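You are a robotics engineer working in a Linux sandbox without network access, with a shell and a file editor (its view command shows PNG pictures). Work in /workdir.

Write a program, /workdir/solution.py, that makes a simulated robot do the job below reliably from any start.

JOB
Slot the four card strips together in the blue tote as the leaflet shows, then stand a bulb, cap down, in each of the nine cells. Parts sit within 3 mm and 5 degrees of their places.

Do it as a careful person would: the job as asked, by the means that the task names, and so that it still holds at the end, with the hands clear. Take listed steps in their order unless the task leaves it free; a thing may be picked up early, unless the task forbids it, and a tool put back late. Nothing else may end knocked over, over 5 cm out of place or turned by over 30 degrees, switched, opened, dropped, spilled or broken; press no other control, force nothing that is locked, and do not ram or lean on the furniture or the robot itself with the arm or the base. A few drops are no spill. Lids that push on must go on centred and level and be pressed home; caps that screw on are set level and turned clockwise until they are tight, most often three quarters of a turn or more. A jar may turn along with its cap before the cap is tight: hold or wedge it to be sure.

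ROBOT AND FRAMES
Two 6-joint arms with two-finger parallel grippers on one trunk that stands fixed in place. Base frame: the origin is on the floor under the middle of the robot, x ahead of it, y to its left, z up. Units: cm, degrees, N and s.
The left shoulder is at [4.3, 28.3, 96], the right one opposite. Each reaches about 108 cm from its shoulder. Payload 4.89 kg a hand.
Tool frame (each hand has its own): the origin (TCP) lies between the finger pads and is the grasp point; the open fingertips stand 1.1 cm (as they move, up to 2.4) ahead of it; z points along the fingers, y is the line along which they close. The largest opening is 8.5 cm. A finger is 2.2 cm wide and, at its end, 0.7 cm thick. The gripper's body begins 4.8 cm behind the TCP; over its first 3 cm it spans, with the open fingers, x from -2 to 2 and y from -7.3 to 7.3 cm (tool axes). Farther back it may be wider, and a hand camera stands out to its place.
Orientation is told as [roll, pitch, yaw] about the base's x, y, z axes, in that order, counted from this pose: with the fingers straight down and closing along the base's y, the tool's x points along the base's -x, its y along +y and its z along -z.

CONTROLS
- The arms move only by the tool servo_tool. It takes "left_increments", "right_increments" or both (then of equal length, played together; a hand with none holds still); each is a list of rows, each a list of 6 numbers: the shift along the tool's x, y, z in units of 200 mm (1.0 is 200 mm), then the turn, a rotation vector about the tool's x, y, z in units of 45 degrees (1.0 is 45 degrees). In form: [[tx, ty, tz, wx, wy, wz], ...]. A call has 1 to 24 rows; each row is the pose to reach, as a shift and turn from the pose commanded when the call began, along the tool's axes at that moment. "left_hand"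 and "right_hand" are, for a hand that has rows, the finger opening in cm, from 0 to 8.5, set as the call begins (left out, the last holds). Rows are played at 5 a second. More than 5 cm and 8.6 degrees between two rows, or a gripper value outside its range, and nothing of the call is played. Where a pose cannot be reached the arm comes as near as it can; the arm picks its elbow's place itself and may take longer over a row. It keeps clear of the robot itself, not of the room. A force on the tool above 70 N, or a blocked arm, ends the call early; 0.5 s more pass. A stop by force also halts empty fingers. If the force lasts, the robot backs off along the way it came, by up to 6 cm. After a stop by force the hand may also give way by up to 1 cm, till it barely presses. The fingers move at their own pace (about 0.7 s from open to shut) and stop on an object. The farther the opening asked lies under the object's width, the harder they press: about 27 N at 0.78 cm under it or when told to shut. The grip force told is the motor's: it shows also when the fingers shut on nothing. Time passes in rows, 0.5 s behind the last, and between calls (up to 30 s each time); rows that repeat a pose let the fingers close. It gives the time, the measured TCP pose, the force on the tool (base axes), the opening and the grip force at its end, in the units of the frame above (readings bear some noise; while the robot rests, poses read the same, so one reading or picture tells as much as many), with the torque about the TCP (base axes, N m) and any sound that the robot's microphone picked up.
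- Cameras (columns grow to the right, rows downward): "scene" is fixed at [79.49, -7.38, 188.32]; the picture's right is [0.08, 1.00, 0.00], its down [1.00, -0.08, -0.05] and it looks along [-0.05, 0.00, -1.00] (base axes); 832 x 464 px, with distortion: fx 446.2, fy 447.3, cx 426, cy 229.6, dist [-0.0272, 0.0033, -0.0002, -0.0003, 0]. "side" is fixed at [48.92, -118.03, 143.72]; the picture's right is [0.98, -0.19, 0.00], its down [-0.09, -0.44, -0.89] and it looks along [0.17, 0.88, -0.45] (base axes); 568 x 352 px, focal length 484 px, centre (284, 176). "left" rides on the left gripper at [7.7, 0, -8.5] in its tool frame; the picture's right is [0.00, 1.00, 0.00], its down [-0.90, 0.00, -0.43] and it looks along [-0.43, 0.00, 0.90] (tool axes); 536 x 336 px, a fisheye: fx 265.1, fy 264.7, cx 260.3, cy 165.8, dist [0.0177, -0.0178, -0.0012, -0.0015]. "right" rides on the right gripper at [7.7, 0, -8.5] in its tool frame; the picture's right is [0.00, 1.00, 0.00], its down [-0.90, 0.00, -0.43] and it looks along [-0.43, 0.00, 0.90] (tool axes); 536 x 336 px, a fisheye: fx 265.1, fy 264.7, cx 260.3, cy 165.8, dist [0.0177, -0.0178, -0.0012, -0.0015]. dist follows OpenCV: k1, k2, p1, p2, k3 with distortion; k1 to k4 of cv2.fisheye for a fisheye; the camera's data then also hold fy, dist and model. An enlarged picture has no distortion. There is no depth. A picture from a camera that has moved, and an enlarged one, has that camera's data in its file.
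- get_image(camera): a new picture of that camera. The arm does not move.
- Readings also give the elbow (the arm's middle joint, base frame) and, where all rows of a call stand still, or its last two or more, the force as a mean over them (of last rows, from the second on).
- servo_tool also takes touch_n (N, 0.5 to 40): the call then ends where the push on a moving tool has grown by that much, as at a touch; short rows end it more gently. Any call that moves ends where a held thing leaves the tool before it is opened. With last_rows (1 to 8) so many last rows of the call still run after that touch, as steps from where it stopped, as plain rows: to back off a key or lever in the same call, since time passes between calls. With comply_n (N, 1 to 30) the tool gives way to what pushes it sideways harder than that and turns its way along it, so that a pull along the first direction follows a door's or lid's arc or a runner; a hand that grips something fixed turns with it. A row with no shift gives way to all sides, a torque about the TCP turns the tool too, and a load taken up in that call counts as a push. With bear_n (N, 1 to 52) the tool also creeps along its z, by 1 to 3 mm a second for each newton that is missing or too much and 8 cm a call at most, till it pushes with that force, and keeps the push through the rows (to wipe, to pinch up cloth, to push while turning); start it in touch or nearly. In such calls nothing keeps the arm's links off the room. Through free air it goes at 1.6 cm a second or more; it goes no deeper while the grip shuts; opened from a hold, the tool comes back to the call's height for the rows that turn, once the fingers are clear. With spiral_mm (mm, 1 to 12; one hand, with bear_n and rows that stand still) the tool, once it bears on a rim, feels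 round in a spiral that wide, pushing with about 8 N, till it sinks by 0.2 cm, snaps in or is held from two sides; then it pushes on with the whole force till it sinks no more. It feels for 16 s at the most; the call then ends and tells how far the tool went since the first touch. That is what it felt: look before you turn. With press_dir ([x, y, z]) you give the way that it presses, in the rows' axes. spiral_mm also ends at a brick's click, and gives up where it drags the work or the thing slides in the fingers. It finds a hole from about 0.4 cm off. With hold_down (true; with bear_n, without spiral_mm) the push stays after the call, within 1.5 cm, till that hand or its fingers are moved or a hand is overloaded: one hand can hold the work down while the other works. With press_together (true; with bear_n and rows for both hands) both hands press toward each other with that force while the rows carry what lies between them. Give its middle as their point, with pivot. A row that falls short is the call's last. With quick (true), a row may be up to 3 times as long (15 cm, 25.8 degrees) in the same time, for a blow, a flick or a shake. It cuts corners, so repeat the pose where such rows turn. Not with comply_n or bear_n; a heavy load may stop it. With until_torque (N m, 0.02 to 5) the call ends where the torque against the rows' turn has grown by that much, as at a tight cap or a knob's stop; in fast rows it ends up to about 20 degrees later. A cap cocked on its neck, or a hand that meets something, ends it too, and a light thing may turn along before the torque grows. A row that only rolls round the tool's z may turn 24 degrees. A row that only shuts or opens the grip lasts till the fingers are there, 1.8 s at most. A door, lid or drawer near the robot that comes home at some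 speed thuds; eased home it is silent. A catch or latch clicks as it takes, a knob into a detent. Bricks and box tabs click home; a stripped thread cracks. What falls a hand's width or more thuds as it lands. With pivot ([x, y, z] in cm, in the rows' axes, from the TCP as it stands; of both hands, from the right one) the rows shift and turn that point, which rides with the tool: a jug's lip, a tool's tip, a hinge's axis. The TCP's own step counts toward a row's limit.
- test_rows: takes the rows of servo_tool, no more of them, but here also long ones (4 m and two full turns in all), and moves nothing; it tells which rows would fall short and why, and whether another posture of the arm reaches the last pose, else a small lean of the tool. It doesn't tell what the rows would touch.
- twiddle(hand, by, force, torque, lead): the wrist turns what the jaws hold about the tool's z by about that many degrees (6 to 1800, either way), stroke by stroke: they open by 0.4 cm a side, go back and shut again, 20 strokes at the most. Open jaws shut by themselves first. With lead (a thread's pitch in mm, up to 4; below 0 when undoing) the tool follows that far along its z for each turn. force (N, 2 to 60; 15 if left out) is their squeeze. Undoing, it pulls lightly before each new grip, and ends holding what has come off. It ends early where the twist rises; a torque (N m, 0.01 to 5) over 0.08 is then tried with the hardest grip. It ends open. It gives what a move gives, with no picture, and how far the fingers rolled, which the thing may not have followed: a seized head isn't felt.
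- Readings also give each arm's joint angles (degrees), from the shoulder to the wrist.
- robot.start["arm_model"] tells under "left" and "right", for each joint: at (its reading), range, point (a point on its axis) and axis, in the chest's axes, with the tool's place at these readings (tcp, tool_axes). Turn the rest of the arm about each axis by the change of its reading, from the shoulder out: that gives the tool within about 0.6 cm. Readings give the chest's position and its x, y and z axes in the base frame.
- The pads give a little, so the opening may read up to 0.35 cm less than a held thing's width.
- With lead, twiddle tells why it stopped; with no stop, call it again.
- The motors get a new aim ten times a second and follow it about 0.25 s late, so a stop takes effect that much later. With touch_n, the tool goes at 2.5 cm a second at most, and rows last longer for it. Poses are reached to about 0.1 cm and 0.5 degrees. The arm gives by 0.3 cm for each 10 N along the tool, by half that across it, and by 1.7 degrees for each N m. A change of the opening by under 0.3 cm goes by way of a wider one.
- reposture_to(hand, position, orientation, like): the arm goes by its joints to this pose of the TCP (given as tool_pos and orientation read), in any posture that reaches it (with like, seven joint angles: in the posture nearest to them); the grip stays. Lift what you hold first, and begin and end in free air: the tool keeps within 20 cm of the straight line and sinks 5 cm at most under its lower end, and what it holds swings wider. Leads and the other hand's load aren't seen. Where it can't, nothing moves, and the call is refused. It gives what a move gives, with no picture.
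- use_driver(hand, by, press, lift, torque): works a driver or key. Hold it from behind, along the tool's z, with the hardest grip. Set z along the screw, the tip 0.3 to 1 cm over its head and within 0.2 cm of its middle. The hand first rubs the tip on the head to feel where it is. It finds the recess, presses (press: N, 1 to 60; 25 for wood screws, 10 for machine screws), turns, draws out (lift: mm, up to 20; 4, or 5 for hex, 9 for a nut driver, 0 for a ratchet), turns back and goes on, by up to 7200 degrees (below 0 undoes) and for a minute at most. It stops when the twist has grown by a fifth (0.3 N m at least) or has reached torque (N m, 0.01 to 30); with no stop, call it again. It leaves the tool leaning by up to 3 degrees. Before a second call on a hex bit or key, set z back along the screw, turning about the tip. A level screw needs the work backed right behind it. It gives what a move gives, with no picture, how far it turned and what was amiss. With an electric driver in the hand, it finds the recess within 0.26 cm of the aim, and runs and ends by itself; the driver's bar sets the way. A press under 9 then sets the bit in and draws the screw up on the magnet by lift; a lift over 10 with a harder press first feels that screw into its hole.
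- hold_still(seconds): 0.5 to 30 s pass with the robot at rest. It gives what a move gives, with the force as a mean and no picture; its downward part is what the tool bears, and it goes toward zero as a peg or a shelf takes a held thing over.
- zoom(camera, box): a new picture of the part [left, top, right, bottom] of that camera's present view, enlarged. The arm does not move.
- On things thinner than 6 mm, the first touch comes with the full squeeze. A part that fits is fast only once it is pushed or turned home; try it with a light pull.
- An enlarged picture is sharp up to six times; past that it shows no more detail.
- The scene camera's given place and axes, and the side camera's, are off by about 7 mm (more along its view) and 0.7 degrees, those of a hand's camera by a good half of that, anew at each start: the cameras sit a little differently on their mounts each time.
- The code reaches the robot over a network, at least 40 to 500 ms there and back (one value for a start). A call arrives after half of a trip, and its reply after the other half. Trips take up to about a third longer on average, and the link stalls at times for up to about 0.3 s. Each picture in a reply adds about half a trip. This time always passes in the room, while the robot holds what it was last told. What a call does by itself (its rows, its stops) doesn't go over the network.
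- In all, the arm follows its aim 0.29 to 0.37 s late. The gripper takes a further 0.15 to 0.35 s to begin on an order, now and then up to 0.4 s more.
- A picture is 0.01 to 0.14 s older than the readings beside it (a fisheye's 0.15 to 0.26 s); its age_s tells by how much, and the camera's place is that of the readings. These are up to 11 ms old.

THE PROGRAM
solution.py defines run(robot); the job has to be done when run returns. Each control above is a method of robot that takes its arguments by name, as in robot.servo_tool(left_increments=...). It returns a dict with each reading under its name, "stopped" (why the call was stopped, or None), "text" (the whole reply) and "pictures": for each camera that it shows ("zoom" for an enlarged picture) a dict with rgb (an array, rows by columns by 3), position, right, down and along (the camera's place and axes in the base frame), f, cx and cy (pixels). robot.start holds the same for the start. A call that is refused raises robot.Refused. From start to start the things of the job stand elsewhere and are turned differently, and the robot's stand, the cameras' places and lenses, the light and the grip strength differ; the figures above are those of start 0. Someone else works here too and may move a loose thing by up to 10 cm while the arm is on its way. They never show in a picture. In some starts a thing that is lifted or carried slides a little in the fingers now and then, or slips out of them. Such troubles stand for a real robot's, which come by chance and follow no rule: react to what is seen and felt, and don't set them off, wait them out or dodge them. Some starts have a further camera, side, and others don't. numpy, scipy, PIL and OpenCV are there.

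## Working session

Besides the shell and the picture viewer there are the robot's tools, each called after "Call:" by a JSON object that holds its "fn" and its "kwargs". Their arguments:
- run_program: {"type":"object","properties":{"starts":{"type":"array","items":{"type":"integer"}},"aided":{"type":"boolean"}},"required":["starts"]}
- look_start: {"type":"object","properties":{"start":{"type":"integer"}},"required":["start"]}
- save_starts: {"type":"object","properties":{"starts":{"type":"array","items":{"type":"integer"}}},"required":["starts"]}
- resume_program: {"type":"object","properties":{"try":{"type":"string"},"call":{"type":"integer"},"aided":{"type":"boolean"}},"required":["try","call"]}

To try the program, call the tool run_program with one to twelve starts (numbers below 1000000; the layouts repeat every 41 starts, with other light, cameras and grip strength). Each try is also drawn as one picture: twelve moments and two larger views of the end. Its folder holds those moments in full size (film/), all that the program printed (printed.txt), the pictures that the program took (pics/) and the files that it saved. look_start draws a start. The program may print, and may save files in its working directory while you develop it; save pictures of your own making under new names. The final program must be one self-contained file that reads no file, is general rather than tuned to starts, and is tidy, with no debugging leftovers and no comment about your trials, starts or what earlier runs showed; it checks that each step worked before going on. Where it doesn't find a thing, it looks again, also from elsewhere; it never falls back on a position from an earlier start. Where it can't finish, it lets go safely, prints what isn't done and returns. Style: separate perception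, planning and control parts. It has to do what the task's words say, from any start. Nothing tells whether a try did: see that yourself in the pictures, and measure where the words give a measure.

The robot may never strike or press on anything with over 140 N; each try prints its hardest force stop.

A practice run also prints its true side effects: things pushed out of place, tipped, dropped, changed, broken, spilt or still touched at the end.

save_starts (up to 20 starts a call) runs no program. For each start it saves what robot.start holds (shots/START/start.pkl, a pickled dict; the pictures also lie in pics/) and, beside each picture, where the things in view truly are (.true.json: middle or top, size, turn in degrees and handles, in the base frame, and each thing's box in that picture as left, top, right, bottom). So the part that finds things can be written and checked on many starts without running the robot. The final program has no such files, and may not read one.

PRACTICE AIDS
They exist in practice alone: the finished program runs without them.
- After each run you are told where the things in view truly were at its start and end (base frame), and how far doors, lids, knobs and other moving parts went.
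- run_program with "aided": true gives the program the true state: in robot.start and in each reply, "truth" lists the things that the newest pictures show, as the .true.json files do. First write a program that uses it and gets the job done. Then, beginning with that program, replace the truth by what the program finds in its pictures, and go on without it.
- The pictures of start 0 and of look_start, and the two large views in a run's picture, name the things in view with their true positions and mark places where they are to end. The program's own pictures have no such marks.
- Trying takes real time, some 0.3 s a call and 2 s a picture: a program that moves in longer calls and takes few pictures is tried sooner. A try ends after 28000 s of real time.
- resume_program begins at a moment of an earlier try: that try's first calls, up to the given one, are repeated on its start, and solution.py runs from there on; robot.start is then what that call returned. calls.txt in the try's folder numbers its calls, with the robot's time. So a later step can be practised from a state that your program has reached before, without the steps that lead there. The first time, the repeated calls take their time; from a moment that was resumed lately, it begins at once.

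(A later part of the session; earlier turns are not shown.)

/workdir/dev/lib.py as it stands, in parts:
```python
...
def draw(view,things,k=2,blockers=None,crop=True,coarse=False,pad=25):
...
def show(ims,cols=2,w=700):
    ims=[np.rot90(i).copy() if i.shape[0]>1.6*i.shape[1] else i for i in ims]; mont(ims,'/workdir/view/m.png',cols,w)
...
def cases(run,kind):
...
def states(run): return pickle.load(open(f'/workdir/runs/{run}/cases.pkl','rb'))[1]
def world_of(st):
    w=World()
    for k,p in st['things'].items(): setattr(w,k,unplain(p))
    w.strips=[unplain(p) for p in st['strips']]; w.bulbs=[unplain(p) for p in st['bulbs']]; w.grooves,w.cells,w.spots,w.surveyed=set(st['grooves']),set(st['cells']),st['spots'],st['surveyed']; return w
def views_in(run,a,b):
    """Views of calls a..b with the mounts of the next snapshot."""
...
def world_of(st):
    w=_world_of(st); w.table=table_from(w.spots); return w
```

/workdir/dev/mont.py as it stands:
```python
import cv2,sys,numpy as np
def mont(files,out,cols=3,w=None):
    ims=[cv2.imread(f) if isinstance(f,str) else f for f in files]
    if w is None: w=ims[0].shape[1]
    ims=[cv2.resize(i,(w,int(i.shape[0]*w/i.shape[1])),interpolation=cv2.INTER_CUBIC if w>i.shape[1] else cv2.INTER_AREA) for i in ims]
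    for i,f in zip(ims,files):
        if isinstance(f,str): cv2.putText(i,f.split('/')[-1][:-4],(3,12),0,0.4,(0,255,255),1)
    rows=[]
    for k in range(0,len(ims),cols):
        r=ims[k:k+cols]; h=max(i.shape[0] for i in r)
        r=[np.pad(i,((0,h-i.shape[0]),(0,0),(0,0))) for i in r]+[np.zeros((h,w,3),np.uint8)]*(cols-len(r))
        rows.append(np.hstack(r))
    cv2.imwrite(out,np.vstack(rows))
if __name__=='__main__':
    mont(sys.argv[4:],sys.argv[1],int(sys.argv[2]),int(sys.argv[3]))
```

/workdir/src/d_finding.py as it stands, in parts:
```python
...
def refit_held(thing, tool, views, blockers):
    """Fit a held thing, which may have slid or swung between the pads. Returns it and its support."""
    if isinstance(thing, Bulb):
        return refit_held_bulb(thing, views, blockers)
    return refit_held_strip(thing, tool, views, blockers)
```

```bash
cd /workdir; cat src/e_reach.py
```

```text
# ======================================================================================
# Planning: where the arms reach, and the room that they need
# ======================================================================================

SIDE = {'left': 1, 'right': -1}
UPPER_ARM, FOREARM, ARM_OFFSET, WRIST_OFFSET, TOOL_LENGTH = 42.5, 39.2, 13.4, 10.0, 24.2
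JOINT_LIMITS = np.array([[-150, -80, 8, -30, 20, -170], [55, 100, 158, 240, 160, 170]])
DOWN = np.diag([-1.0, 1.0, -1.0, 1.0])
CAMERA = frame(np.c_[Y, unit([-0.9, 0, -0.43]), unit([-0.43, 0, 0.9])], [7.7, 0, -8.5])
WIDE_OPEN = 8.5


def opposite(hand):
    return HANDS[1 - HANDS.index(hand)]


def shoulder(hand):
    return np.array([6.0, 42.0 * SIDE[hand], 96.0])


def bearings(radians):
    """The level direction at each bearing, and the one to the left of it."""
    out = np.stack([np.cos(radians), np.sin(radians), 0 * radians], -1)
    return out, np.cross(Z, out)


def joints(hand, poses):
    """The six joint angles for poses of the tool, and how much farther the arm could stretch."""
    side, x, z = SIDE[hand], poses[..., :3, 0], poses[..., :3, 2]
    wrist = place(poses) - TOOL_LENGTH * z - shoulder(hand)
    aside = np.arcsin(np.clip(ARM_OFFSET / np.hypot(wrist[..., 0], wrist[..., 1]), -1, 1))
    bearing = np.arctan2(wrist[..., 1], wrist[..., 0]) + side * aside
    out, left = bearings(bearing)
    link = unit(np.cross(z, left))
    end = wrist - WRIST_OFFSET * link
    ahead, above = np.sum(end * out, -1), end[..., 2]
    length = np.hypot(ahead, above)
    elbow = np.arccos(np.clip((length ** 2 - UPPER_ARM ** 2 - FOREARM ** 2) / (2 * UPPER_ARM * FOREARM), -1, 1))
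    lift = np.arctan2(ahead, above) - np.arctan2(FOREARM * np.sin(elbow), UPPER_ARM + FOREARM * np.cos(elbow))
    nod = lift + elbow - np.arctan2(-link[..., 2], np.sum(link * out, -1))
    swing = np.pi / 2 + side * np.arcsin(np.clip(np.sum(z * left, -1), -1, 1))
    roll = side * np.arctan2(np.sum(np.cross(z, link) * x, -1), -np.sum(link * x, -1))
    angles = np.degrees(np.stack([-side * bearing, lift, elbow, nod, swing, roll], -1))
    return angles, UPPER_ARM + FOREARM - length


def linkage(hand, angles):
    """The tool's pose at these joint angles, and balls that cover the arm."""
    side = SIDE[hand]
    base, lift, bend, nod, swing, roll = np.moveaxis(np.radians(angles)[..., None], -2, 0)
    out, left = bearings(-side * base[..., 0])
    inward = -side * left
    elbow = shoulder(hand) + UPPER_ARM * (np.sin(lift) * out + np.cos(lift) * Z)
    end = elbow + FOREARM * (np.sin(lift + bend) * out + np.cos(lift + bend) * Z)
    link = np.cos(lift + bend - nod) * out - np.sin(lift + bend - nod) * Z
    corner = end + ARM_OFFSET * inward
    wrist = corner + WRIST_OFFSET * link
    z = np.sin(swing) * np.cross(left, link) + np.cos(swing) * inward
    x = np.sin(side * roll) * np.cross(z, link) - np.cos(roll) * link
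    limbs = [(shoulder(hand) + 14 * inward, elbow + 14 * inward, 6.5, 5), (elbow, elbow + 7 * inward, 7.0, 2),
             (elbow, end, 4.8, 8), (end - 2 * inward, corner, 4.6, 4), (corner - 2 * link, wrist, 4.6, 3),
             (wrist - 2 * z, wrist + 4 * z, 4.6, 2)]
    balls = [np.concatenate([a + share * (b - a), 0 * roll + radius], -1)
             for a, b, radius, count in limbs for share in np.linspace(0, 1, count)]
    return frame(np.stack([x, np.cross(z, x), z], -1), wrist + TOOL_LENGTH * z), np.stack(balls, -2)


def reachable(hand, poses, spare=0.4):
    angles, slack = joints(hand, poses)
    return (slack > spare) & np.all((angles > JOINT_LIMITS[0]) & (angles < JOINT_LIMITS[1]), axis=-1)


def fingertip(opening):
    """How far the fingertips stand ahead of the TCP."""
    return np.sqrt(5.7 ** 2 - (opening / 2 - 0.52) ** 2) - 3.25


def finger_balls(opening):
    """Balls in the tool's frame that cover the two fingers."""
    tip, pad = fingertip(opening), opening / 2
    finger = [(x, pad + 0.35, tip - 0.35, 0.35) for x in (-0.75, 0, 0.75)]
    for x in (-1, 1):
        finger += [(0.45 * x, pad + 0.65, tip - back, 0.65) for back in (1.3, 2.2, 3.1)]
        finger += [(0.75 * x, pad + 0.95, tip - back, 0.35) for back in (1.0, 1.7)]
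    return np.vstack([finger, np.multiply(finger, [1, -1, 1, 1])])


def hand_balls(opening):
    """Balls in the tool's frame that cover the gripper and its camera."""
    tip, pad = fingertip(opening), opening / 2
    links = [(0, 5.3, tip - 9, 1.9), (0, 2, -7, 2.3)]
    for x in (-1, 1):
        links += [(x, pad + 1.2, tip - 4.4, 0.95), (x, pad + 2.7, tip - 4.9, 0.95), (0.8 * x, pad / 2 + 4.2, tip - 6.8, 1.3)]
    body = [(0, 0, -11, 4.0), (0, 0, -15, 4.0), (0, 0, -19, 4.2), (-4.4, 0, -10.2, 2.6),
            (8.2, 0, -9.8, 2.4), (5.2, 0, -12, 2.2)]
    return np.vstack([finger_balls(opening), links, np.multiply(links, [1, -1, 1, 1]), body])


def rider_balls(opening, load=None):
    """Balls in the tool's frame that cover the hand and its load."""
    cargo = [Solids(balls=load.balls()).moved(load.pose).balls] if load else []
    return np.vstack([hand_balls(opening)] + cargo)


def body_balls(hand, poses, riders):
    """The balls of the arm, and of what rides with the tool, for a pose or a stack of poses."""
    centres = apply(poses, riders[:, :3])
    radii = np.broadcast_to(riders[:, 3:], centres.shape[:-1] + (1,))
    return np.concatenate([linkage(hand, joints(hand, poses)[0])[1], np.concatenate([centres, radii], -1)], -2)


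def room(hand, poses, riders, solids):
    """The least gap between the solids and an arm with its riders; -9 where it does not reach."""
    gaps = np.full(poses.shape[:-2], -9.0)
    good = reachable(hand, poses)
    if good.any():
        balls = body_balls(hand, poses[good], riders)
        gaps[good] = (solids.distance(balls[..., :3], balls[..., 3] + 4.0) - balls[..., 3]).min(-1)
    return gaps


def effort(hand, start, poses):
    """Roughly how many seconds it takes to get from one pose to each of the others."""
    change = np.abs(joints(hand, poses)[0] - joints(hand, start)[0])
    return np.maximum(change.max(-1) / 40, gap(start, poses) / 20)


def straight(a, b):
    step = untwist(inverse(a) @ b)
    return between(a, b, int(max(np.linalg.norm(step[:3]) / 0.8, np.linalg.norm(step[3:]) / 1.6)) + 1)


def swept(hand, a, b, direct):
    """The way from a to b with the joints turning evenly, or with the TCP kept on a direct line."""
    first, last = joints(hand, a)[0], joints(hand, b)[0]
    steps = int(max(np.abs(last - first).sum() / 2, gap(a, b) / 0.8)) + 1
    shares = np.arange(1, steps + 1)[:, None] / steps
    path = linkage(hand, first + shares * (last - first))[0]
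    return frame(path[:, :3, :3], place(a) + shares * (place(b) - place(a))) if direct else path


def backed(poses, distance):
    return poses @ shift(-distance * Z)


def lifted(poses, distance):
    return shift(distance * Z) @ poses


def raised(hand, pose, height):
    """The pose lifted to a height, and drawn toward the shoulder as far as the reach demands."""
    if place(pose)[2] >= height:
        return pose
    inward = unit((shoulder(hand) - place(pose)) * [1, 1, 0])
    poses = shift(np.outer(np.arange(0, 12, 0.5), inward) + (height - place(pose)[2]) * Z) @ pose
    return poses[np.argmax(reachable(hand, poses, 0.8))]


def plan_arch(hand, start, goal, riders, solids, margin=2.2):
    """The lowest clear way between two poses, or None. A long way passes above a standing bulb's height."""
    ends = np.stack([start, goal])
    balls = body_balls(hand, ends, riders)
    end_room = (solids.distance(balls[..., :3], balls[..., 3] + 4.0) - balls[..., 3]).min(-1)
    lowest = min(place(start)[2], place(goal)[2])
    for height in [lowest] + [h for h in (86, 88, 90, 91.5, 93, 95, 98, 102, 107, 114, 122) if h > lowest + 0.5]:
        a, b = raised(hand, start, height), raised(hand, goal, height)
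        bottom = (apply(np.stack([a, b]), riders[:, :3])[..., 2] - riders[:, 3]).min()
        if bottom < TABLE + 10.3 and np.linalg.norm(place(a - b)[:2]) > 6:
            continue
        for direct in (True, False):
            path = np.concatenate([straight(start, a), swept(hand, a, b, direct), straight(b, goal)])
            away = np.stack([gap(path, end) + angle(path[:, :3, 0], end[:3, 0]) / 6 for end in ends], -1)
            needed = np.minimum(margin, (end_room - 0.15 + 0.2 * np.maximum(away - 4, 0)).min(-1))
            jumps = np.abs(np.diff(joints(hand, path)[0], axis=0)).max()
            checked = (np.arange(len(path)) % 2 == 0) & (away[:, 0] > 1)
            if jumps < 30 and np.all(room(hand, path[checked], riders, solids) >= needed[checked]):
                return path
    return None


def plan_route(hand, start, goal, riders, solids):
    """A clear way between two poses, if need be a tighter one or one with a detour; or None."""
    for margin in (2.2, 1.0, 0.2):
        path = plan_arch(hand, start, goal, riders, solids, margin)
        if path is not None:
            return path
    vias = np.array([via for end in (start, goal) for via in (backed(end, 10), *shift(12 * circle(6)) @ end)])
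    for via in vias[room(hand, vias, riders, solids) > 2.2]:
        first = plan_arch(hand, start, via, riders, solids, 1.0)
        second = None if first is None else plan_arch(hand, via, goal, riders, solids, 1.0)
        if second is not None:
            return np.concatenate([first, second])
    return None


def tool_turns(leans, yaws=12):
    """Poses of a tool that points down or leans to some side, at each turn about its own axis."""
    axes = circle(12)
    tilts = np.concatenate([turn(axes, np.full(12, lean))[:12 if lean else 1] for lean in leans])
    return (tilts[:, None] @ turn(Z, np.arange(yaws) * 360 / yaws) @ DOWN).reshape(-1, 4, 4)


def viewpoints(target, distances, leans=(0, 15, 30, 45)):
    """Poses of the tool whose camera has the target a little above the middle of its picture."""
    sights = apply(CAMERA, np.outer(distances, unit([0, -0.12, 1])))
    return (shift(target) @ tool_turns(leans)[:, None] @ shift(-sights)).reshape(-1, 4, 4)


def parked(hand):
    """A pose beside the table that leaves the table in sight and within the other arm's reach."""
    return standing(36, 60 * SIDE[hand], 0, 104) @ DOWN
```

```bash
cd /workdir; cat src/b_models.py | sed -n 1,366p | grep -n "class Bulb" ; sed -n '/^class Bulb/,/^class Leaflet/p' src/b_models.py | head -90; cat src/c_views.py
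```

```text
269:class Bulb(Thing):
class Bulb(Thing):
    """A bulb. Its origin is the middle of the globe, and z points away from the cap."""
    RADIUS, FOOT = 2.41, 6.35
    SHADED = True
    PROFILE = np.array([(2.24, -0.87), (1.96, -1.6), (1.6, -2.4), (1.37, -3.2), (1.27, -3.9), (1.29, -5.4),
                        (1.26, -5.53), (1.14, -5.69), (0.88, -5.79)])

    def __init__(self, pose, sure=True):
        super().__init__(pose)
        self.sure = sure

    def balls(self):
        return np.array([[0, 0, 0, self.RADIUS], [0, 0, -2.0, 1.7], [0, 0, -3.6, 1.34], [0, 0, -5.05, 1.3]])

    def shape(self):
        return Solids(balls=self.balls())

    def lean(self):
        return angle(self.pose[:3, 2], Z)

    def globe_outline(self, eye, count=48):
        distance = np.linalg.norm(eye)
        sine = self.RADIUS / distance
        toward = pointing(eye, np.zeros(3))
        normals = apply(toward, circle(count) * np.sqrt(1 - sine ** 2) + sine * Z)
        return np.c_[normals * self.RADIUS, normals, np.tile(REDNESS, (count, 1))]

    def stem_outline(self, eye):
        lengths = np.r_[0, np.cumsum(np.linalg.norm(np.diff(self.PROFILE, axis=0), axis=1))]
        along = np.r_[np.arange(0, lengths[-4], 0.25), np.arange(lengths[-4], lengths[-1], 0.07)]
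        radius, height = (np.interp(along, lengths, column) for column in self.PROFILE.T)
        slope = ndimage.gaussian_filter1d(np.gradient(np.c_[radius, height], along, axis=0), 1.5, axis=0)
        out, up = unit(slope[:, ::-1] * [-1, 1]).T
        aside = max(np.hypot(eye[0], eye[1]), 1e-6)
        cosine = (out * radius + up * (height - eye[2])) / np.maximum(out * aside, 1e-6)
        rows = []
        for sign in (1, -1):
            bearing = np.arctan2(eye[1], eye[0]) + sign * np.arccos(np.clip(cosine, -1, 1))
            way = np.c_[np.cos(bearing), np.sin(bearing)]
            rows.append(np.c_[way * radius[:, None], height, way * out[:, None], up,
                              np.tile(REDNESS, (len(way), 1))][np.abs(cosine) < 1])
        rows = np.vstack(rows)
        return rows[~Solids(balls=self.balls()[:2]).hide(rows[:, :3], eye, margin=0.08, skip=1.0)]

    def outline(self, eye, coarse):
        globe = self.globe_outline(eye)
        return np.vstack([globe[globe[:, 2] > self.PROFILE[0, 1]], self.stem_outline(eye)])


class Globe(Bulb):
    """A bulb whose cap is yet to be found."""

    def outline(self, eye, coarse):
        return self.globe_outline(eye)


class Holder(Thing):
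    """The wooden stand of the strips, x along the strips."""
    PITCH, FLOOR = 5.0, 0.8

    def pattern(self):
        inside = np.vstack([rectangle(4, 8.5, 1), rectangle(1, 5, 2, 3)])
        return [(inside, is_wood, 1), (rectangle(15, 13, 3), is_plain, -0.6), (rectangle(6.2, 10.7, 0.8), is_wood, -0.4)]

    def slots(self):
        """The poses of strips that stand in it."""
        return self.pose @ shift([[0, k * self.PITCH, self.FLOOR + Strip.HEIGHT / 2] for k in (-1.5, -0.5, 0.5, 1.5)])

    def shape(self):
        return Solids([box([-5, -9.5, 0], [5, 9.5, self.FLOOR]), box([-2.2, -9.5, 0], [2.2, 9.5, 2.6])])

    def outline(self, eye, coarse):
        sides = [(s * out, distance, along * half) for s in (-1, 1)
                 for out, distance, along, half in ((X, 5, Y, 9.3), (Y, 9.5, X, 4.8))]
        return np.vstack([edge(out * distance - half + Z * self.FLOOR, out * distance + half + Z * self.FLOOR,
                               out + Z * (eye @ out < distance), eye, REDNESS) for out, distance, half in sides])


class Leaflet(Thing):
# ======================================================================================
# Perception: pictures, and fitting outlines to them
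# ======================================================================================

BLOOM = 0.3  # pixels by which blur makes a bright thing look larger


def sample(image, pixels):
    flat = pixels.reshape(-1, 2).astype(np.float32)
    rows = np.pad(flat, ((0, -len(flat) % 1024), (0, 0))).reshape(-1, 1024, 2)
    found = cv2.remap(image, rows, None, cv2.INTER_LINEAR, borderMode=cv2.BORDER_REPLICATE)
    return found.reshape((-1,) + image.shape[2:])[:len(flat)].reshape(pixels.shape[:-1] + image.shape[2:])


class View:
    """A picture with its camera. `mount` is the camera's correction, shared by all its pictures."""

    def __init__(self, picture, mount):
        self.rgb = cv2.GaussianBlur(np.asarray(picture['rgb'], np.float32) / 255, (0, 0), 0.6)
        table = self.rgb[::4, ::4, 1][is_green(self.rgb[::4, ::4]) > 0.9]
        if len(table) > 100:
            self.rgb *= 0.62 / np.median(table)
        self.measures = {}
        self.size = np.array(self.rgb.shape[1::-1])
        u, _, vt = np.linalg.svd(np.c_[picture['right'], picture['down'], picture['along']])
        self.given = frame(u @ vt, picture['position'])
        self.mount = mount
        self.focal = np.array([picture['f'], picture.get('fy') or picture['f']])
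        self.centre = np.array([picture['cx'], picture['cy']]) - 0.5
        self.distortion = picture.get('dist')
        self.fisheye = picture.get('model') == 'fisheye'
        self.blockers = Solids()

    @property
    def pose(self):
        return self.given @ twist(self.mount)

    def project(self, points):
        pose = self.pose
        x, y, z = np.moveaxis((np.asarray(points, float) - place(pose)) @ pose[:3, :3], -1, 0)
        k = self.distortion
        if self.fisheye:
            radius = np.maximum(np.hypot(x, y), 1e-9)
            theta = np.arctan2(radius, z)
            t = np.minimum(theta, 1.4) ** 2
            scale = theta * (1 + t * (k[0] + t * (k[1] + t * (k[2] + t * k[3])))) / radius
            u, v = x * scale, y * scale
        else:
            u, v = x / np.maximum(z, 1e-3), y / np.maximum(z, 1e-3)
            if k is not None:
                t = np.minimum(u * u + v * v, 4)
                scale = 1 + t * (k[0] + t * (k[1] + t * k[4]))
                u, v = (u * scale + 2 * k[2] * u * v + k[3] * (t + 2 * u * u),
                        v * scale + k[2] * (t + 2 * v * v) + 2 * k[3] * u * v)
        return np.stack([u, v], -1) * self.focal + self.centre

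    def within(self, pixels):
        inside = np.all((pixels > 2) & (pixels < self.size - 3), axis=-1)
        if self.fisheye:
            inside &= np.linalg.norm(pixels - self.centre, axis=-1) < 1.03 * self.focal[0]
        return inside

    def shows(self, points):
        """Which points fall within the picture."""
        return self.within(self.project(points))

    def colours(self, points):
        return sample(self.rgb, self.project(points))

    def likeness(self, measure, points):
        """A measure of colour at these points; nan outside the picture."""
        if measure not in self.measures:
            self.measures[measure] = measure(self.rgb).astype(np.float32)
        pixels = self.project(points)
        return np.where(self.within(pixels), sample(self.measures[measure], pixels), np.nan)

    def silhouette(self, points):
        """The convex figure that these points make in the picture."""
        mask = np.zeros(self.rgb.shape[:2], np.uint8)
        points = points[angle(points - place(self.pose), self.pose[:3, 2]) < 75]
        if len(points):
            cv2.fillConvexPoly(mask, cv2.convexHull(self.project(points).round().astype(np.int32)), 1)
        return mask

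    def muted(self, measure, solids, table):
        """This view with a measure weakened beyond the table, and where the solids or the arms are."""
        solids, mask = solids + self.blockers, 1 - self.silhouette(table)
        lattice = np.array(list(itertools.product(np.linspace(-1, 1, 5), repeat=3)))
        for at, half in solids.boxes:
            mask |= self.silhouette(apply(at, lattice * half))
        for centre, radius in zip(solids.balls[:, :3], solids.balls[:, 3]):
            if (centre - place(self.pose)) @ self.pose[:3, 2] > 2 * radius:
                pixel = self.project(centre).round().astype(int).tolist()
                cv2.circle(mask, pixel, int(radius / self.pixel(centre)), 1, -1)
        other = copy.copy(self)
        other.measures = {measure: (measure(self.rgb) * (1 - 0.7 * mask)).astype(np.float32)}
        return other

    def pixel(self, points):
        """The size of a pixel at these points."""
        return np.linalg.norm(points - place(self.pose), axis=-1) / self.focal[0]


def visible_outline(thing, view, blockers, coarse):
    eye = place(view.pose)
    rows = thing.outline(apply(inverse(thing.pose), [eye])[0], coarse)
    points, normals = apply(thing.pose, rows[:, :3]), rows[:, 3:6] @ thing.pose[:3, :3].T
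    seen = view.shows(points) & ~(view.blockers + blockers).hide(points, eye)
    return points[seen], normals[seen], rows[seen, 6:]


def find_edges(view, points, normals, colours, reach, any_step):
    """How far along each normal the colour falls off most steeply (nan where it does not).

    With `any_step`, a change of colour the other way counts too, though less."""
    pixel = view.pixel(points)
    step = np.maximum(reach / 12, 0.3 * pixel)
    ticks, rows = np.arange(-17, 18), np.arange(len(points))
    seen = view.colours(points[:, None] + (step[:, None] * ticks)[..., None] * normals[:, None])
    departure = np.linalg.norm(seen - seen[:, :3].mean(1, keepdims=True), axis=2)
    profile = np.where(colours.any(1)[:, None], np.einsum('ijk,ik->ij', seen, colours), -departure)
    fall, change = (-5 * ndimage.gaussian_filter1d(values, 1.6, axis=1, order=1, mode='nearest') for values in (profile, seen))
    weight = np.exp(-0.5 * (ticks / 10) ** 2)
    if any_step:
        weight = weight * np.where(fall > 0, 1.0, 0.6)
        fall = np.linalg.norm(change - 0.6 * change.mean(2, keepdims=True), axis=2)
    peaks = (fall >= np.roll(fall, 1, 1)) & (fall >= np.roll(fall, -1, 1)) & (np.abs(ticks) < 14)
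    best = np.argmax(fall * peaks * weight, axis=1).clip(1, len(ticks) - 2)
    before, top, after = (fall[rows, best + k] for k in (-1, 0, 1))
    finer = np.clip(0.5 * (before - after) / np.minimum(before - 2 * top + after, -1e-6), -1, 1)
    bloom = BLOOM * pixel * np.clip(change[rows, best].mean(1) / np.maximum(top, 1e-6) * 2, -1, 1)
    return np.where((top > 0.025) & (top >= before) & (top >= after), (ticks[best] + finer) * step - bloom, np.nan)


def fit(thing, views, spread, reaches, blockers=None, mounts=(), mount_spread=None):
    """Move a thing so that its outline meets the edges in the views.

    `spread` tells how far the pose may be off, along and about the thing's own axes; `reaches` tells
    how far edges are sought in each round. The camera corrections in `mounts` are refined as well.
    Returns the share of the visible outline that lies on an edge in the end."""
    blockers = blockers or Solids()
    origin, start = thing.pose, [mount.copy() for mount in mounts]
    prior = 1 / np.maximum(np.concatenate([spread] + [mount_spread] * len(mounts)), 1e-4) ** 2

    def slopes(pose, points, normals):
        lever = np.cross(points - place(pose), normals) @ pose[:3, :3]
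        return np.c_[normals @ pose[:3, :3], np.radians(lever)]

    support = 0.0
    for reach in reaches:
        rows, offsets, pixels = [], [], []
        for view in views:
            points, normals, colours = visible_outline(thing, view, blockers, reach > 0.45)
            if len(points):
                rows.append(np.hstack([slopes(thing.pose, points, normals)] + [
                    -slopes(view.pose, points, normals) * (view.mount is mount) for mount in mounts]))
                offsets.append(find_edges(view, points, normals, colours, reach, thing.SHADED and reach <= 0.15))
                pixels.append(view.pixel(points))
        if not rows:
            return 0.0
        rows, offsets, pixels = np.vstack(rows), np.concatenate(offsets), np.concatenate(pixels)
        found = ~np.isnan(offsets)
        if found.sum() < 8:
            return 0.0
        rows, offsets, pixels = rows[found], offsets[found], pixels[found]
        noise = np.maximum(0.7 * pixels + 0.01, reach / 6)
        gone = np.concatenate([untwist(inverse(origin) @ thing.pose)] + [m - s for m, s in zip(mounts, start)])
        step = np.zeros(len(gone))
        for slack in (4, 3, 2, 1.5, 1, 1):
            weights = 1 / (1 + ((offsets - rows @ step) / (slack * noise)) ** 2) ** 2 / (2 * noise) ** 2
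            step = np.linalg.solve(rows.T * weights @ rows + np.diag(prior), rows.T * weights @ offsets - prior * gone)
        thing.pose = thing.pose @ twist(step[:6])
        for k, mount in enumerate(mounts):
            mount += step[6 * k + 6:6 * k + 12]
        support = np.sum(np.abs(offsets - rows @ step) < pixels + 0.04) / len(found)
    return support
```

```bash
cd /workdir; cat src/d_finding.py
```

```text
# ======================================================================================
# Perception: finding things
# ======================================================================================

WORKSPACE = np.array([[44, -68], [122, 68]])


def table_grid(step, z, low=WORKSPACE[0], high=WORKSPACE[1]):
    xs, ys = np.meshgrid(np.arange(low[0], high[0], step), np.arange(low[1], high[1], step))
    return np.c_[xs.ravel(), ys.ravel(), np.full(xs.size, z)]


def match(thing, poses, views):
    """How well the thing's pattern of colours meets the views in each of the poses; 1 at best."""
    score = np.zeros(len(poses))
    for points, measure, weight in thing.pattern():
        found = np.hstack([view.likeness(measure, apply(poses, points)) for view in views])
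        seen = np.sum(~np.isnan(found), axis=1)
        unseen = np.maximum(0.6 * len(points) - seen, 0)
        score += weight * (np.nansum(found, axis=1) + 0.5 * unseen) / (seen + unseen)
    return score


def best_apart(poses, scores, count, distance, turned=360.0):
    """The indices of the best poses that differ from each other."""
    chosen, left = [], np.argsort(-scores)
    while len(left) and len(chosen) < count:
        chosen.append(left[0])
        one, rest = poses[left[0]], poses[left]
        alike = np.minimum(*(np.abs(rest[:, :3, k] @ one[:3, k]) for k in (0, 1))) > np.cos(np.radians(min(turned, 180)))
        left = left[(gap(rest, one) > distance) | ~alike]
    return chosen


def climb(score, pose, spread, rounds=6, tries=60):
    """Improve a pose by trying ever smaller steps at random."""
    chance = np.random.default_rng(0)
    for scale in 0.7 ** np.arange(rounds):
        poses = pose @ twist(np.vstack([np.zeros(6), chance.normal(size=(tries, 6)) * spread * scale]))
        scores = score(poses)
        pose = poses[np.argmax(scores)]
    return pose, scores.max()


def flat(distance, degrees):
    """The spread of a thing that stands flat on the table."""
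    return np.array([distance, distance, 0, 0, 0, degrees])


def find_standing(thing, views, yaws):
    """Search the table for a thing. Returns it in its likeliest pose, or None."""
    points, measure, _ = thing.pattern()[0]
    spots = table_grid(2.0, TABLE)
    probes = spots[:, None] + points[::3] * [0.5, 0.5, 1]
    promise = sum(np.nan_to_num(view.likeness(measure, probes)).mean(1) for view in views)
    spots = spots[promise >= 0.4 * promise.max()]
    poses = (shift(spots)[:, None] @ turn(Z, np.array(yaws))).reshape(-1, 4, 4)
    best = best_apart(poses, match(thing, poses, views), 4, 6.0, 25.0)
    pose, score = max((climb(lambda tried: match(thing, tried, views), poses[k], flat(1.2, 6)) for k in best),
                      key=lambda found: found[1])
    return thing.at(pose) if score > 0.42 else None


def find_tote(views):
    """The tote is nearly square, so its outline has to tell which side is the longer one."""
    rough = find_standing(Tote(None), views, range(-45, 45, 10))
    if rough is None:
        return None
    totes = [rough.at(rough.pose @ turn(Z, yaw)) for yaw in (0, 90)]
    supports = [fit(tote, views, flat(2, 5), (2, 1, 0.5, 0.5)) for tote in totes]
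    return totes[np.argmax(supports)]


def calibrate(tote, views, scene, mounts):
    """Fit the tote and the cameras' mounts together. Returns whether all pictures agree."""
    for mount in mounts.values():
        mount[:] = 0
    hands = [mounts[hand] for hand in HANDS]
    fit(tote, views, flat(3, 3), (2.5, 1.5, 1, 0.5), mounts=hands, mount_spread=[0.3] * 6)
    fit(tote, views, flat(1, 1), (0.4, 0.25, 0.15, 0.1), mounts=hands, mount_spread=[0.4] * 6)
    seeming, _ = climb(lambda poses: match(tote, poses, [scene]), tote.pose, flat(1.5, 0.5))
    best, most = np.zeros(6), 0.0
    for guess in np.vstack([np.zeros(3), circle(6)]):
        scene.mount[:] = [*(place(tote.pose - seeming) + guess) @ scene.given[:3, :3], 0, 0, 0]
        support = fit(tote, [scene], flat(0, 0), (1, 0.5, 0.3, 0.2), mounts=[scene.mount], mount_spread=[0.7, 0.7, 1.2] + [0.7] * 3)
        if support > most + 0.02:
            best, most = scene.mount.copy(), support
    scene.mount[:] = best
    return len(views) > 3 and all(fit(tote, [view], flat(0, 0), (0.15,)) > 0.6 for view in views)


def find_holder(views):
    """The holder, with its outline fitted; or None."""
    rough = find_standing(Holder(None), views, range(-90, 90, 15))
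    if rough is None:
        return None
    holders = [rough.at(rough.pose @ shift(0.8 * offset)) for offset in np.vstack([np.zeros(3), circle(4)])]
    return max(holders, key=lambda holder: fit(holder, views, flat(1, 4), (1.0, 0.6, 0.4, 0.2)))


def find_table(view):
    """Places all over the table's top, and those among them that lie well within its edges."""
    grid = table_grid(2.0, TABLE)
    green = grid[view.likeness(is_green, grid) > 0.9]
    if len(green) < 3:
        return green, green
    hull = cv2.convexHull(green[:, :2].astype(np.float32))
    depths = np.array([cv2.pointPolygonTest(hull, (x, y), True) for x, y, _ in grid])
    return grid[depths >= 0], grid[depths > 9]


# ---- strips

def seen_colours(points, views, blockers, measure=None):
    """The colours, or a measure of them, at points: one row a view, nan where a point is not in sight."""
    rows = []
    for view in views:
        hidden = ~view.shows(points) | (view.blockers + blockers).hide(points, place(view.pose))
        rows.append(np.where(hidden[:, None], np.nan, view.likeness(measure, points)[:, None] if measure else view.colours(points)))
    return np.array(rows)


def known_mean(values):
    return np.nanmean(values) if np.any(~np.isnan(values)) else 0.0


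def colour_share(strip, views, blockers):
    """How much of what shows of a strip has the colour of its kind. Views that face it count most."""
    points = apply(strip.pose, strip.pattern()[0][0])
    shares = seen_colours(points, views, blockers, strip.measure)[..., 0]
    facing = np.abs([unit(place(view.pose) - points) @ strip.pose[:3, 1] for view in views]) ** 2 + 0.002
    return np.nansum(shares * facing) / max(facing[~np.isnan(shares)].sum(), 1e-6)


def slot_contrast(strip, views, blockers):
    """How much the colour in the slots differs from that of the card on both sides of them."""
    slots = np.array([[x, 0, strip.slot_side * z] for x in (-strip.slot, strip.slot) for z in (0.7, 1.3, 1.9, 2.5)])
    left, slot, right = (seen_colours(apply(strip.pose, slots + aside * X), views, blockers) for aside in (-0.8, 0, 0.8))
    return known_mean(np.linalg.norm(slot - (left + right) / 2, axis=-1) - np.linalg.norm(left - right, axis=-1) / 2)


def right_way_up(strip, views, blockers):
    """The strip, turned over if its slots show on the other side."""
    over = strip.at(strip.pose @ turn(X, 180))
    return over if slot_contrast(over, views, blockers) > slot_contrast(strip, views, blockers) + 0.02 else strip


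def settle_strip(strip, views, blockers, spread):
    """Fit a strip from several starts along its length. Returns the best, and how sure it is."""
    tries = [strip.at(strip.pose @ shift(along * X)) for along in (0, -1.3, 1.3)]
    supports = [fit(tried, views, spread, (1.0, 0.6, 0.3, 0.2), blockers) for tried in tries]
    best = right_way_up(tries[np.argmax(supports)], views, blockers)
    support = fit(best, views, spread, (0.5, 0.3, 0.2, 0.12), blockers)
    return best, support * min(colour_share(best, views, blockers) / 0.6, 1)


def align_holder(holder, views):
    """The holder, shifted so that its slots lie under the strips' bright top edges. The strips hide its own ends."""
    tops = np.array([[x, y, Strip.HEIGHT / 2] for y in (0, -0.5, 0.5) for x in np.r_[-10:-5.5, 6:10.5]])
    poses = holder.pose @ shift(np.outer(np.arange(-2.4, 2.45, 0.05), Y))
    points = np.array([apply(holder.at(pose).slots(), tops) for pose in poses])
    reds = np.array([view.colours(points)[..., 0] * view.shows(points) for view in views]).reshape(len(views), len(poses), 4, 3, -1)
    ridges = np.maximum(reds[..., 0, :] - reds[..., 1:, :].max(-2), 0).mean((0, 2, 3))
    return holder.at(poses[np.argmax(ridges)]) if ridges.max() > 2.5 * np.median(ridges) + 0.003 else holder


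def find_racked_strips(views, world):
    """The missing strips that stand in the holder."""
    missing, found = world.missing_strips(), []
    slots = [slot for slot in world.holder.slots() if all(gap(slot, strip.pose) > 2 for strip in world.strips)]
    for slot in slots if missing else ():
        blockers = sum((Strip('white', other).solids() for other in slots if other is not slot), world.solids())
        found.append(max((settle_strip(Strip(colour, slot), views, blockers, [1, 1, 0.1, 1, 0.2, 3]) for colour in missing),
                         key=lambda one: one[1]))
    found.sort(key=lambda one: -one[1])
    return [strip for colour, count in missing.items()
            for strip in [strip for strip, sureness in found if strip.colour == colour and sureness > 0.6][:count]]


def stray_patches(colour, view, world):
    """Places where a picture shows a strip's colour that no known thing accounts for."""
    measure, grid = Strip(colour, None, stray=True).measure, world.table + 2 * Z
    probes = grid[:, None] + np.vstack([circle(6) * 2, circle(8) * 4])
    scores = np.nan_to_num(view.muted(measure, world.lookalikes(colour), world.table).likeness(measure, probes)).mean(1)
    return [grid[k] for k in best_apart(shift(grid), scores, 3, 18.0) if scores[k] > 0.3]


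def strip_match(strip, poses, views):
    """Like `match`, but each view counts by how much of the strip's face it sees."""
    weights = np.array([np.abs(np.sum(poses[:, :3, 1] * unit(place(view.pose) - place(poses)), -1))
                        * view.shows(place(poses)) for view in views])
    return np.sum(weights * [match(strip, poses, [view]) for view in views], axis=0) / (weights.sum(0) + 0.4)


def laid_flat(strip, views, blockers):
    """A strip that very nearly lies flat on the table does so exactly."""
    if apply(strip.pose, strip.grid(3.0))[:, 2].max() < TABLE + 0.7:
        face = strip.pose[:3, 1] * np.sign(strip.pose[2, 1])
        level = turn(unit(np.cross(face, Z)), angle(face, Z)) @ strip.pose
        strip.pose = frame(level[:3, :3], [*place(strip.pose)[:2], TABLE + Strip.THICK / 2])
        fit(strip, views, [0.3, 0, 0.3, 0, 1, 0], (0.3, 0.15), blockers)
    return strip


def has_own_room(strip, world):
    """Whether a strip stays outside of the things that are known already."""
    points = apply(strip.pose, strip.grid(0.5))
    return (np.mean(world.things().distance(points) < 0) < 0.2
            and np.mean(world.contents(bulbs=False).distance(points) < 0) < 0.05)


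def find_stray_strip(colour, middle, views, world):
    """A strip that lies or leans in any way near a place, and how sure it is."""
    strip, fixed = Strip(colour, None, stray=True), world.solids()
    masked = [view.muted(strip.measure, world.lookalikes(colour), world.table) for view in views]
    centres = np.vstack([table_grid(1.5, TABLE + z, middle[:2] - 16, middle[:2] + 16) for z in np.arange(0.2, 10, 1.4)])
    probes = centres[:, None] + np.vstack([np.zeros(3), np.eye(3), -np.eye(3)]) * 1.5
    promise = np.mean([np.nan_to_num(view.likeness(strip.measure, probes), nan=0.3).mean(1) for view in masked], axis=0)
    turns = np.array([turn(Z, yaw) @ turn(Y, pitch) @ turn(X, roll) for yaw in range(0, 180, 10)
                      for pitch in (-14, 0, 14) for roll in (-60, -30, 0, 30, 60, 90)])
    poses = (shift(centres[np.argsort(-promise)[:450]])[:, None] @ turns).reshape(-1, 4, 4)
    corners = np.array(list(itertools.product((-1, 1), (0,), (-1, 1)))) * strip.half
    poses = poses[apply(poses, corners)[..., 2].min(1) > TABLE - 1.5]

    def score(tried):
        depth = np.maximum(-fixed.distance(apply(tried, strip.balls()[::4, :3]), 0.5), 0).max(1)
        return strip_match(strip, tried, masked) - 0.15 * depth

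    scores = np.concatenate([strip_match(strip, part, masked) for part in np.array_split(poses, 12)])
    rough = sorted((climb(score, poses[k], [1.5, 0.8, 0.8, 12, 4, 4], 10, 100) for k in best_apart(poses, scores, 12, 2.5, 20.0)),
                   key=lambda one: -one[1])
    poses, scores = (np.array(column) for column in zip(*rough))
    found = [settle_strip(strip.at(poses[k]), views, fixed, [1.5, 1, 1, 10, 4, 4]) for k in best_apart(poses, scores, 5, 1.0, 8.0)]
    return max(((laid_flat(one, views, fixed), sureness) for one, sureness in found
                if strip_match(strip, one.pose[None], masked)[0] > 0.1 and has_own_room(one, world)),
               key=lambda one: one[1], default=(None, 0.0))


def is_home(strip, views, blockers):
    """Whether a strip is seen in this very pose."""
    seen = strip.at(strip.pose)
    support = fit(seen, views, [0.1, 0.1, 1, 0.5, 3, 0.3], (1.0, 0.5, 0.25, 0.12), blockers)
    rise = np.abs(apply(inverse(strip.pose) @ seen.pose, np.outer([-1, 1], X) * strip.half[0])[:, 2]).max()
    return support > 0.52 and rise < 0.45


# ---- bulbs

def roundness(view, centres, count):
    """How well a pale ball of a globe's size stands out at each centre, from 0 to 1; nan if unseen."""
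    facing = pointing(centres - place(view.pose), centres)
    core, inner, outer = (view.likeness(paleness, apply(facing, circle(count) * Bulb.RADIUS * share))
                          for share in (0.4, 0.78, 1.22))
    inner = np.minimum(core, inner)
    return np.mean(np.clip((inner - outer) / (inner + 0.05) / 0.35, 0, 1) * np.clip(inner / 0.1 - 2.2, 0, 1), axis=1)


def search_globes(views, low, high, blockers):
    """The centres of globes between two corners of the table, the surest first."""
    centres = np.vstack([table_grid(0.45, TABLE + z, low, high) for z in (2.45, 3.2, 4.2, 5.3, 6.37, 6.97)])
    pale = np.array([view.likeness(paleness, centres) for view in views])
    centres = centres[np.sum(pale > 0.28, axis=0) >= np.maximum(0.5 * np.sum(~np.isnan(pale), axis=0), 1)]
    centres = centres[blockers.distance(centres, 2.0) > 1.2]
    if len(centres):
        centres = centres[np.any([roundness(view, centres, 4) > 0.65 for view in views], axis=0)]
    if not len(centres):
        return []
    scores = np.array([np.where((view.blockers + blockers).hide(centres, place(view.pose), 0.7), np.nan,
                                roundness(view, centres, 16)) for view in views])
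    counts = np.sum(~np.isnan(scores), axis=0) + 0.5
    found, free = [], np.ones(len(centres), bool)
    while True:
        totals = free * (np.nansum(scores, axis=0) + 0.15) / counts
        best = np.argmax(totals)
        if totals[best] < 0.62:
            return found
        found.append(centres[best])
        free &= np.linalg.norm(centres - centres[best], axis=1) > 4.2
        for view, row in zip(views, scores):
            eye = place(view.pose)
            if row[best] > 0.4:
                row[np.linalg.norm(np.cross(centres - eye, unit(centres[best] - eye)), axis=1) < 1.5] *= 0.3


def find_axis(centre, views, others):
    """The direction from a bulb's cap to its globe: the stem shows there, and the cap rests on something."""
    leans, azimuths = (np.radians(grid.reshape(-1, 1)) for grid in np.meshgrid(np.arange(0, 160, 4.0), np.arange(0, 360, 6.0)))
    axes = bearings(azimuths[:, 0])[0] * np.sin(leans) + np.cos(leans) * Z
    stem = Bulb(None).balls()[1:]
    gaps = (others.distance(centre + stem[:, 2:3] * axes[:, None], 4.0) - stem[:, 3]).min(1)
    likely = np.argsort(np.abs(gaps))[:700]
    axes, scores = axes[likely], -3 * np.abs(gaps[likely]) * len(views)
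    depths, across = (grid.reshape(-1, 1) for grid in np.meshgrid(np.arange(1.5, 5.3, 0.75), (-0.9, 0, 0.9)))
    for view in views:
        eye = place(view.pose)
        normal = np.cross(axes, unit(centre - eye))
        points = centre - depths * axes[:, None] + across * unit(normal)[:, None]
        hidden = (view.blockers + others).hide(points.reshape(-1, 3), eye, 0, 0.8).reshape(points.shape[:-1])
        beside = np.linalg.norm(np.cross(unit(points - eye), centre - eye), axis=-1) > Bulb.RADIUS + 0.25
        votes = np.nan_to_num(view.likeness(is_white, points) - 0.4) * beside * ~hidden
        scores += votes.sum(1) * np.linalg.norm(normal, axis=1)
    return axes[np.argmax(scores)]


def showing(views, point):
    """The views that have a point in sight."""
    return [view for view in views if view.shows(point) and not view.blockers.hide(point[None], place(view.pose))[0]]


def upright_bulb(centre, world):
    """The bulb, if a globe at this place stands on its cap in a socket or freely; else None."""
    for tray in filter(None, (world.tote, world.carrier)):
        for cell in tray.CELLS:
            seat = place(tray.seat(cell))
            if np.linalg.norm((centre - seat)[:2]) < 0.6 and abs(centre[2] - seat[2]) < 0.4:
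                return Bulb(pointing(centre - seat + Z * Bulb.FOOT, [*centre[:2], seat[2]]))
    floor = TABLE + (Carrier.FLOOR if world.carrier and world.carrier.covers(centre) else 0)
    props = sum((thing.solids() for thing in (world.tote, world.holder, *world.strips) if thing), Solids())
    if abs(centre[2] - floor - Bulb.FOOT) < 0.65 and props.distance(centre[None])[0] > Bulb.RADIUS + 0.15:
        return Bulb(shift([*centre[:2], floor + Bulb.FOOT]))
    return None


def find_bulbs(views, world, low=WORKSPACE[0], high=WORKSPACE[1]):
    """The bulbs between two corners of the table, loose or in the tote."""
    fixed = world.solids(bulbs=False)
    globes = [Globe(shift(centre)) for centre in search_globes(views, low, high, world.leaflet_solids())]
    bulbs = []
    for globe in globes:
        others = fixed + Solids(balls=[[*place(other.pose), Bulb.RADIUS] for other in globes if other is not globe])
        seen = showing(views, place(globe.pose))
        if fit(globe, seen, [1, 1, 1, 0, 0, 0], (0.8, 0.4, 0.2, 0.15), others) < 0.5:
            continue
        bulb = upright_bulb(place(globe.pose), world)
        if bulb is None:
            bulb = Bulb(pointing(find_axis(place(globe.pose), seen, others), place(globe.pose)))
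            fit(bulb, seen, [0.1, 0.1, 0.1, 1, 5, 0], (0.5, 0.3, 0.15), others)
        sights = np.array([place(view.pose) - place(bulb.pose) for view in seen])
        bulb.sure = bulb.lean() < 5 and angle(sights[:, None], sights).max() > 14
        bulbs.append(bulb)
    return bulbs


# ---- checks at work

def still_there(thing, views, blockers):
    """Whether a thing is where it is thought to be. If so, its pose is refined."""
    if isinstance(thing, Strip):
        seen = thing.at(thing.pose)
        support = fit(seen, views, [0.2, 0.2, 0.15, 0.5, 0.3, 1.0], (0.6, 0.3, 0.15, 0.1), blockers)
        good = support > (0.45 if colour_share(seen, views, blockers) > 0.3 else 0.7)
    elif isinstance(thing, Holder):
        seen = thing.at(thing.pose)
        good = fit(seen, views, flat(0.02, 0.1), (0.4, 0.2), blockers) > 0.5
    else:
        seen = Globe(shift(place(thing.pose)))
        good = fit(seen, views, [0.5, 0.5, 0.12, 0, 0, 0], (0.8, 0.4, 0.2, 0.1), blockers) > 0.55
        seen.pose = frame(thing.pose[:3, :3], place(seen.pose))
    if good and gap(seen.pose, thing.pose) < 0.8:
        thing.pose = seen.pose
        return True
    return False


def refit_held_bulb(bulb, views, blockers):
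    """Fit a held bulb. It is taken to have swung in the fingers only if that fits clearly better."""
    slid = max((bulb.at(shift(slide * Z) @ bulb.pose) for slide in (0, 0.7, -0.7)),
               key=lambda one: fit(one, views, [1, 0.1, 1, 0.3, 0.3, 0], (1.0, 0.6, 0.3, 0.15), blockers))
    best = slid.at(slid.pose)
    most = fit(best, views, [0.2, 0.1, 0.2, 1, 3, 0], (0.15, 0.15, 0.1), blockers) + 0.03
    for swing in (5, -5, 12, -12, 22, -22, 35, -35, 50, -50, 70, -70):
        tried = slid.at(slid.pose @ turn(Y, swing))
        support = fit(tried, views, [0.5, 0.1, 0.5, 1, 9, 0], (0.6, 0.4, 0.25, 0.15, 0.1), blockers)
        if support > most + 0.02:
            best, most = tried, support
    return best, most


def refit_held_strip(strip, tool, views, blockers):
    """Fit a held strip, and judge the fit by the views that show its face."""
    closing = np.abs(tool[:3, 1] @ strip.pose[:3, :3])
    spread = np.r_[1.3 - 1.2 * closing, 2 + 7 * closing]
    if closing[1] > 0.9:
        spread[[1, 3, 5]] = 0.05, 0.7, 0.5
    facing = [view for view in views if abs(unit(place(view.pose) - place(tool)) @ strip.pose[:3, 1]) > 0.25]
    slides = [(x, 0, z) for x, z in itertools.product(np.arange(-3.5, 3.6, 0.7), repeat=2)]
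    pad = tool @ shift(Z)
    poses = pad @ (shift(slides)[:, None] @ turn(Y, np.arange(-80, 81, 4))).reshape(-1, 4, 4) @ inverse(pad) @ strip.pose
    scores = strip_match(strip, poses, views) - 0.01 * gap(poses, strip.pose)
    best, most = strip, 0.0
    for pose in [strip.pose, *poses[best_apart(poses, scores, 5, 1.0, 6.0)]]:
        tried = strip.at(pose)
        fit(tried, views, spread, (1.0, 0.6, 0.4, 0.25, 0.15, 0.1), blockers)
        support = fit(tried, facing, np.zeros(6), (0.12,), blockers)
        if support > most + 0.03:
            best, most = tried, support
    return right_way_up(best, views, blockers), most


def refit_held(thing, tool, views, blockers):
    """Fit a held thing, which may have slid or swung between the pads. Returns it and its support."""
    if isinstance(thing, Bulb):
        return refit_held_bulb(thing, views, blockers)
    return refit_held_strip(thing, tool, views, blockers)
```

```bash
cd /workdir/dev; cat > /tmp/a.py <<'E'
import sys; sys.path.insert(0,'/workdir/dev')
from lib import *
run='015_start20'
V,w=views_in(run,333,355)
st=[s for s in states(run) if s['i']==338][0]; w=world_of(st)
b=w.bulbs[0]
print([ (v.i,v.cam) for v in V])
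ims=[draw(v,[b],k=3,pad=30) for v in V[:3]]
for i,t,tool,VV,bl,T in cases(run,'held'):
    if i in(349,354):
        r,s=refit_held(t,tool,VV,bl)
        ims+=[draw(v,[r],k=3,pad=30) for v in VV]
show(ims,4,420)
for v in V[:3]: print([t for t in v.truth if 'pearl' in t['name'] and abs(t['centre'][0]-72.5)<2 and t['centre'][1]<-12])
E
python3 /tmp/a.py
```

```text
[(336, 'right'), (338, 'right'), (341, 'right'), (348, 'left'), (349, 'right'), (353, 'left'), (354, 'right')]
[{'name': 'pearl bulb', 'centre': [72.5, -16.3, 76.6], 'size': [4.9, 4.9, 8.8], 'yaw': -65.0, 'tilt': 72, 'foot_top_z': [72.6, 80.6]}]
[{'name': 'pearl bulb', 'centre': [72.5, -16.3, 76.6], 'size': [4.9, 4.9, 8.8], 'yaw': -65.0, 'tilt': 72, 'foot_top_z': [72.6, 80.6]}]
[{'name': 'pearl bulb', 'centre': [72.5, -16.3, 76.6], 'size': [4.9, 4.9, 8.8], 'yaw': -65.0, 'tilt': 72, 'foot_top_z': [72.6, 80.6]}]
```

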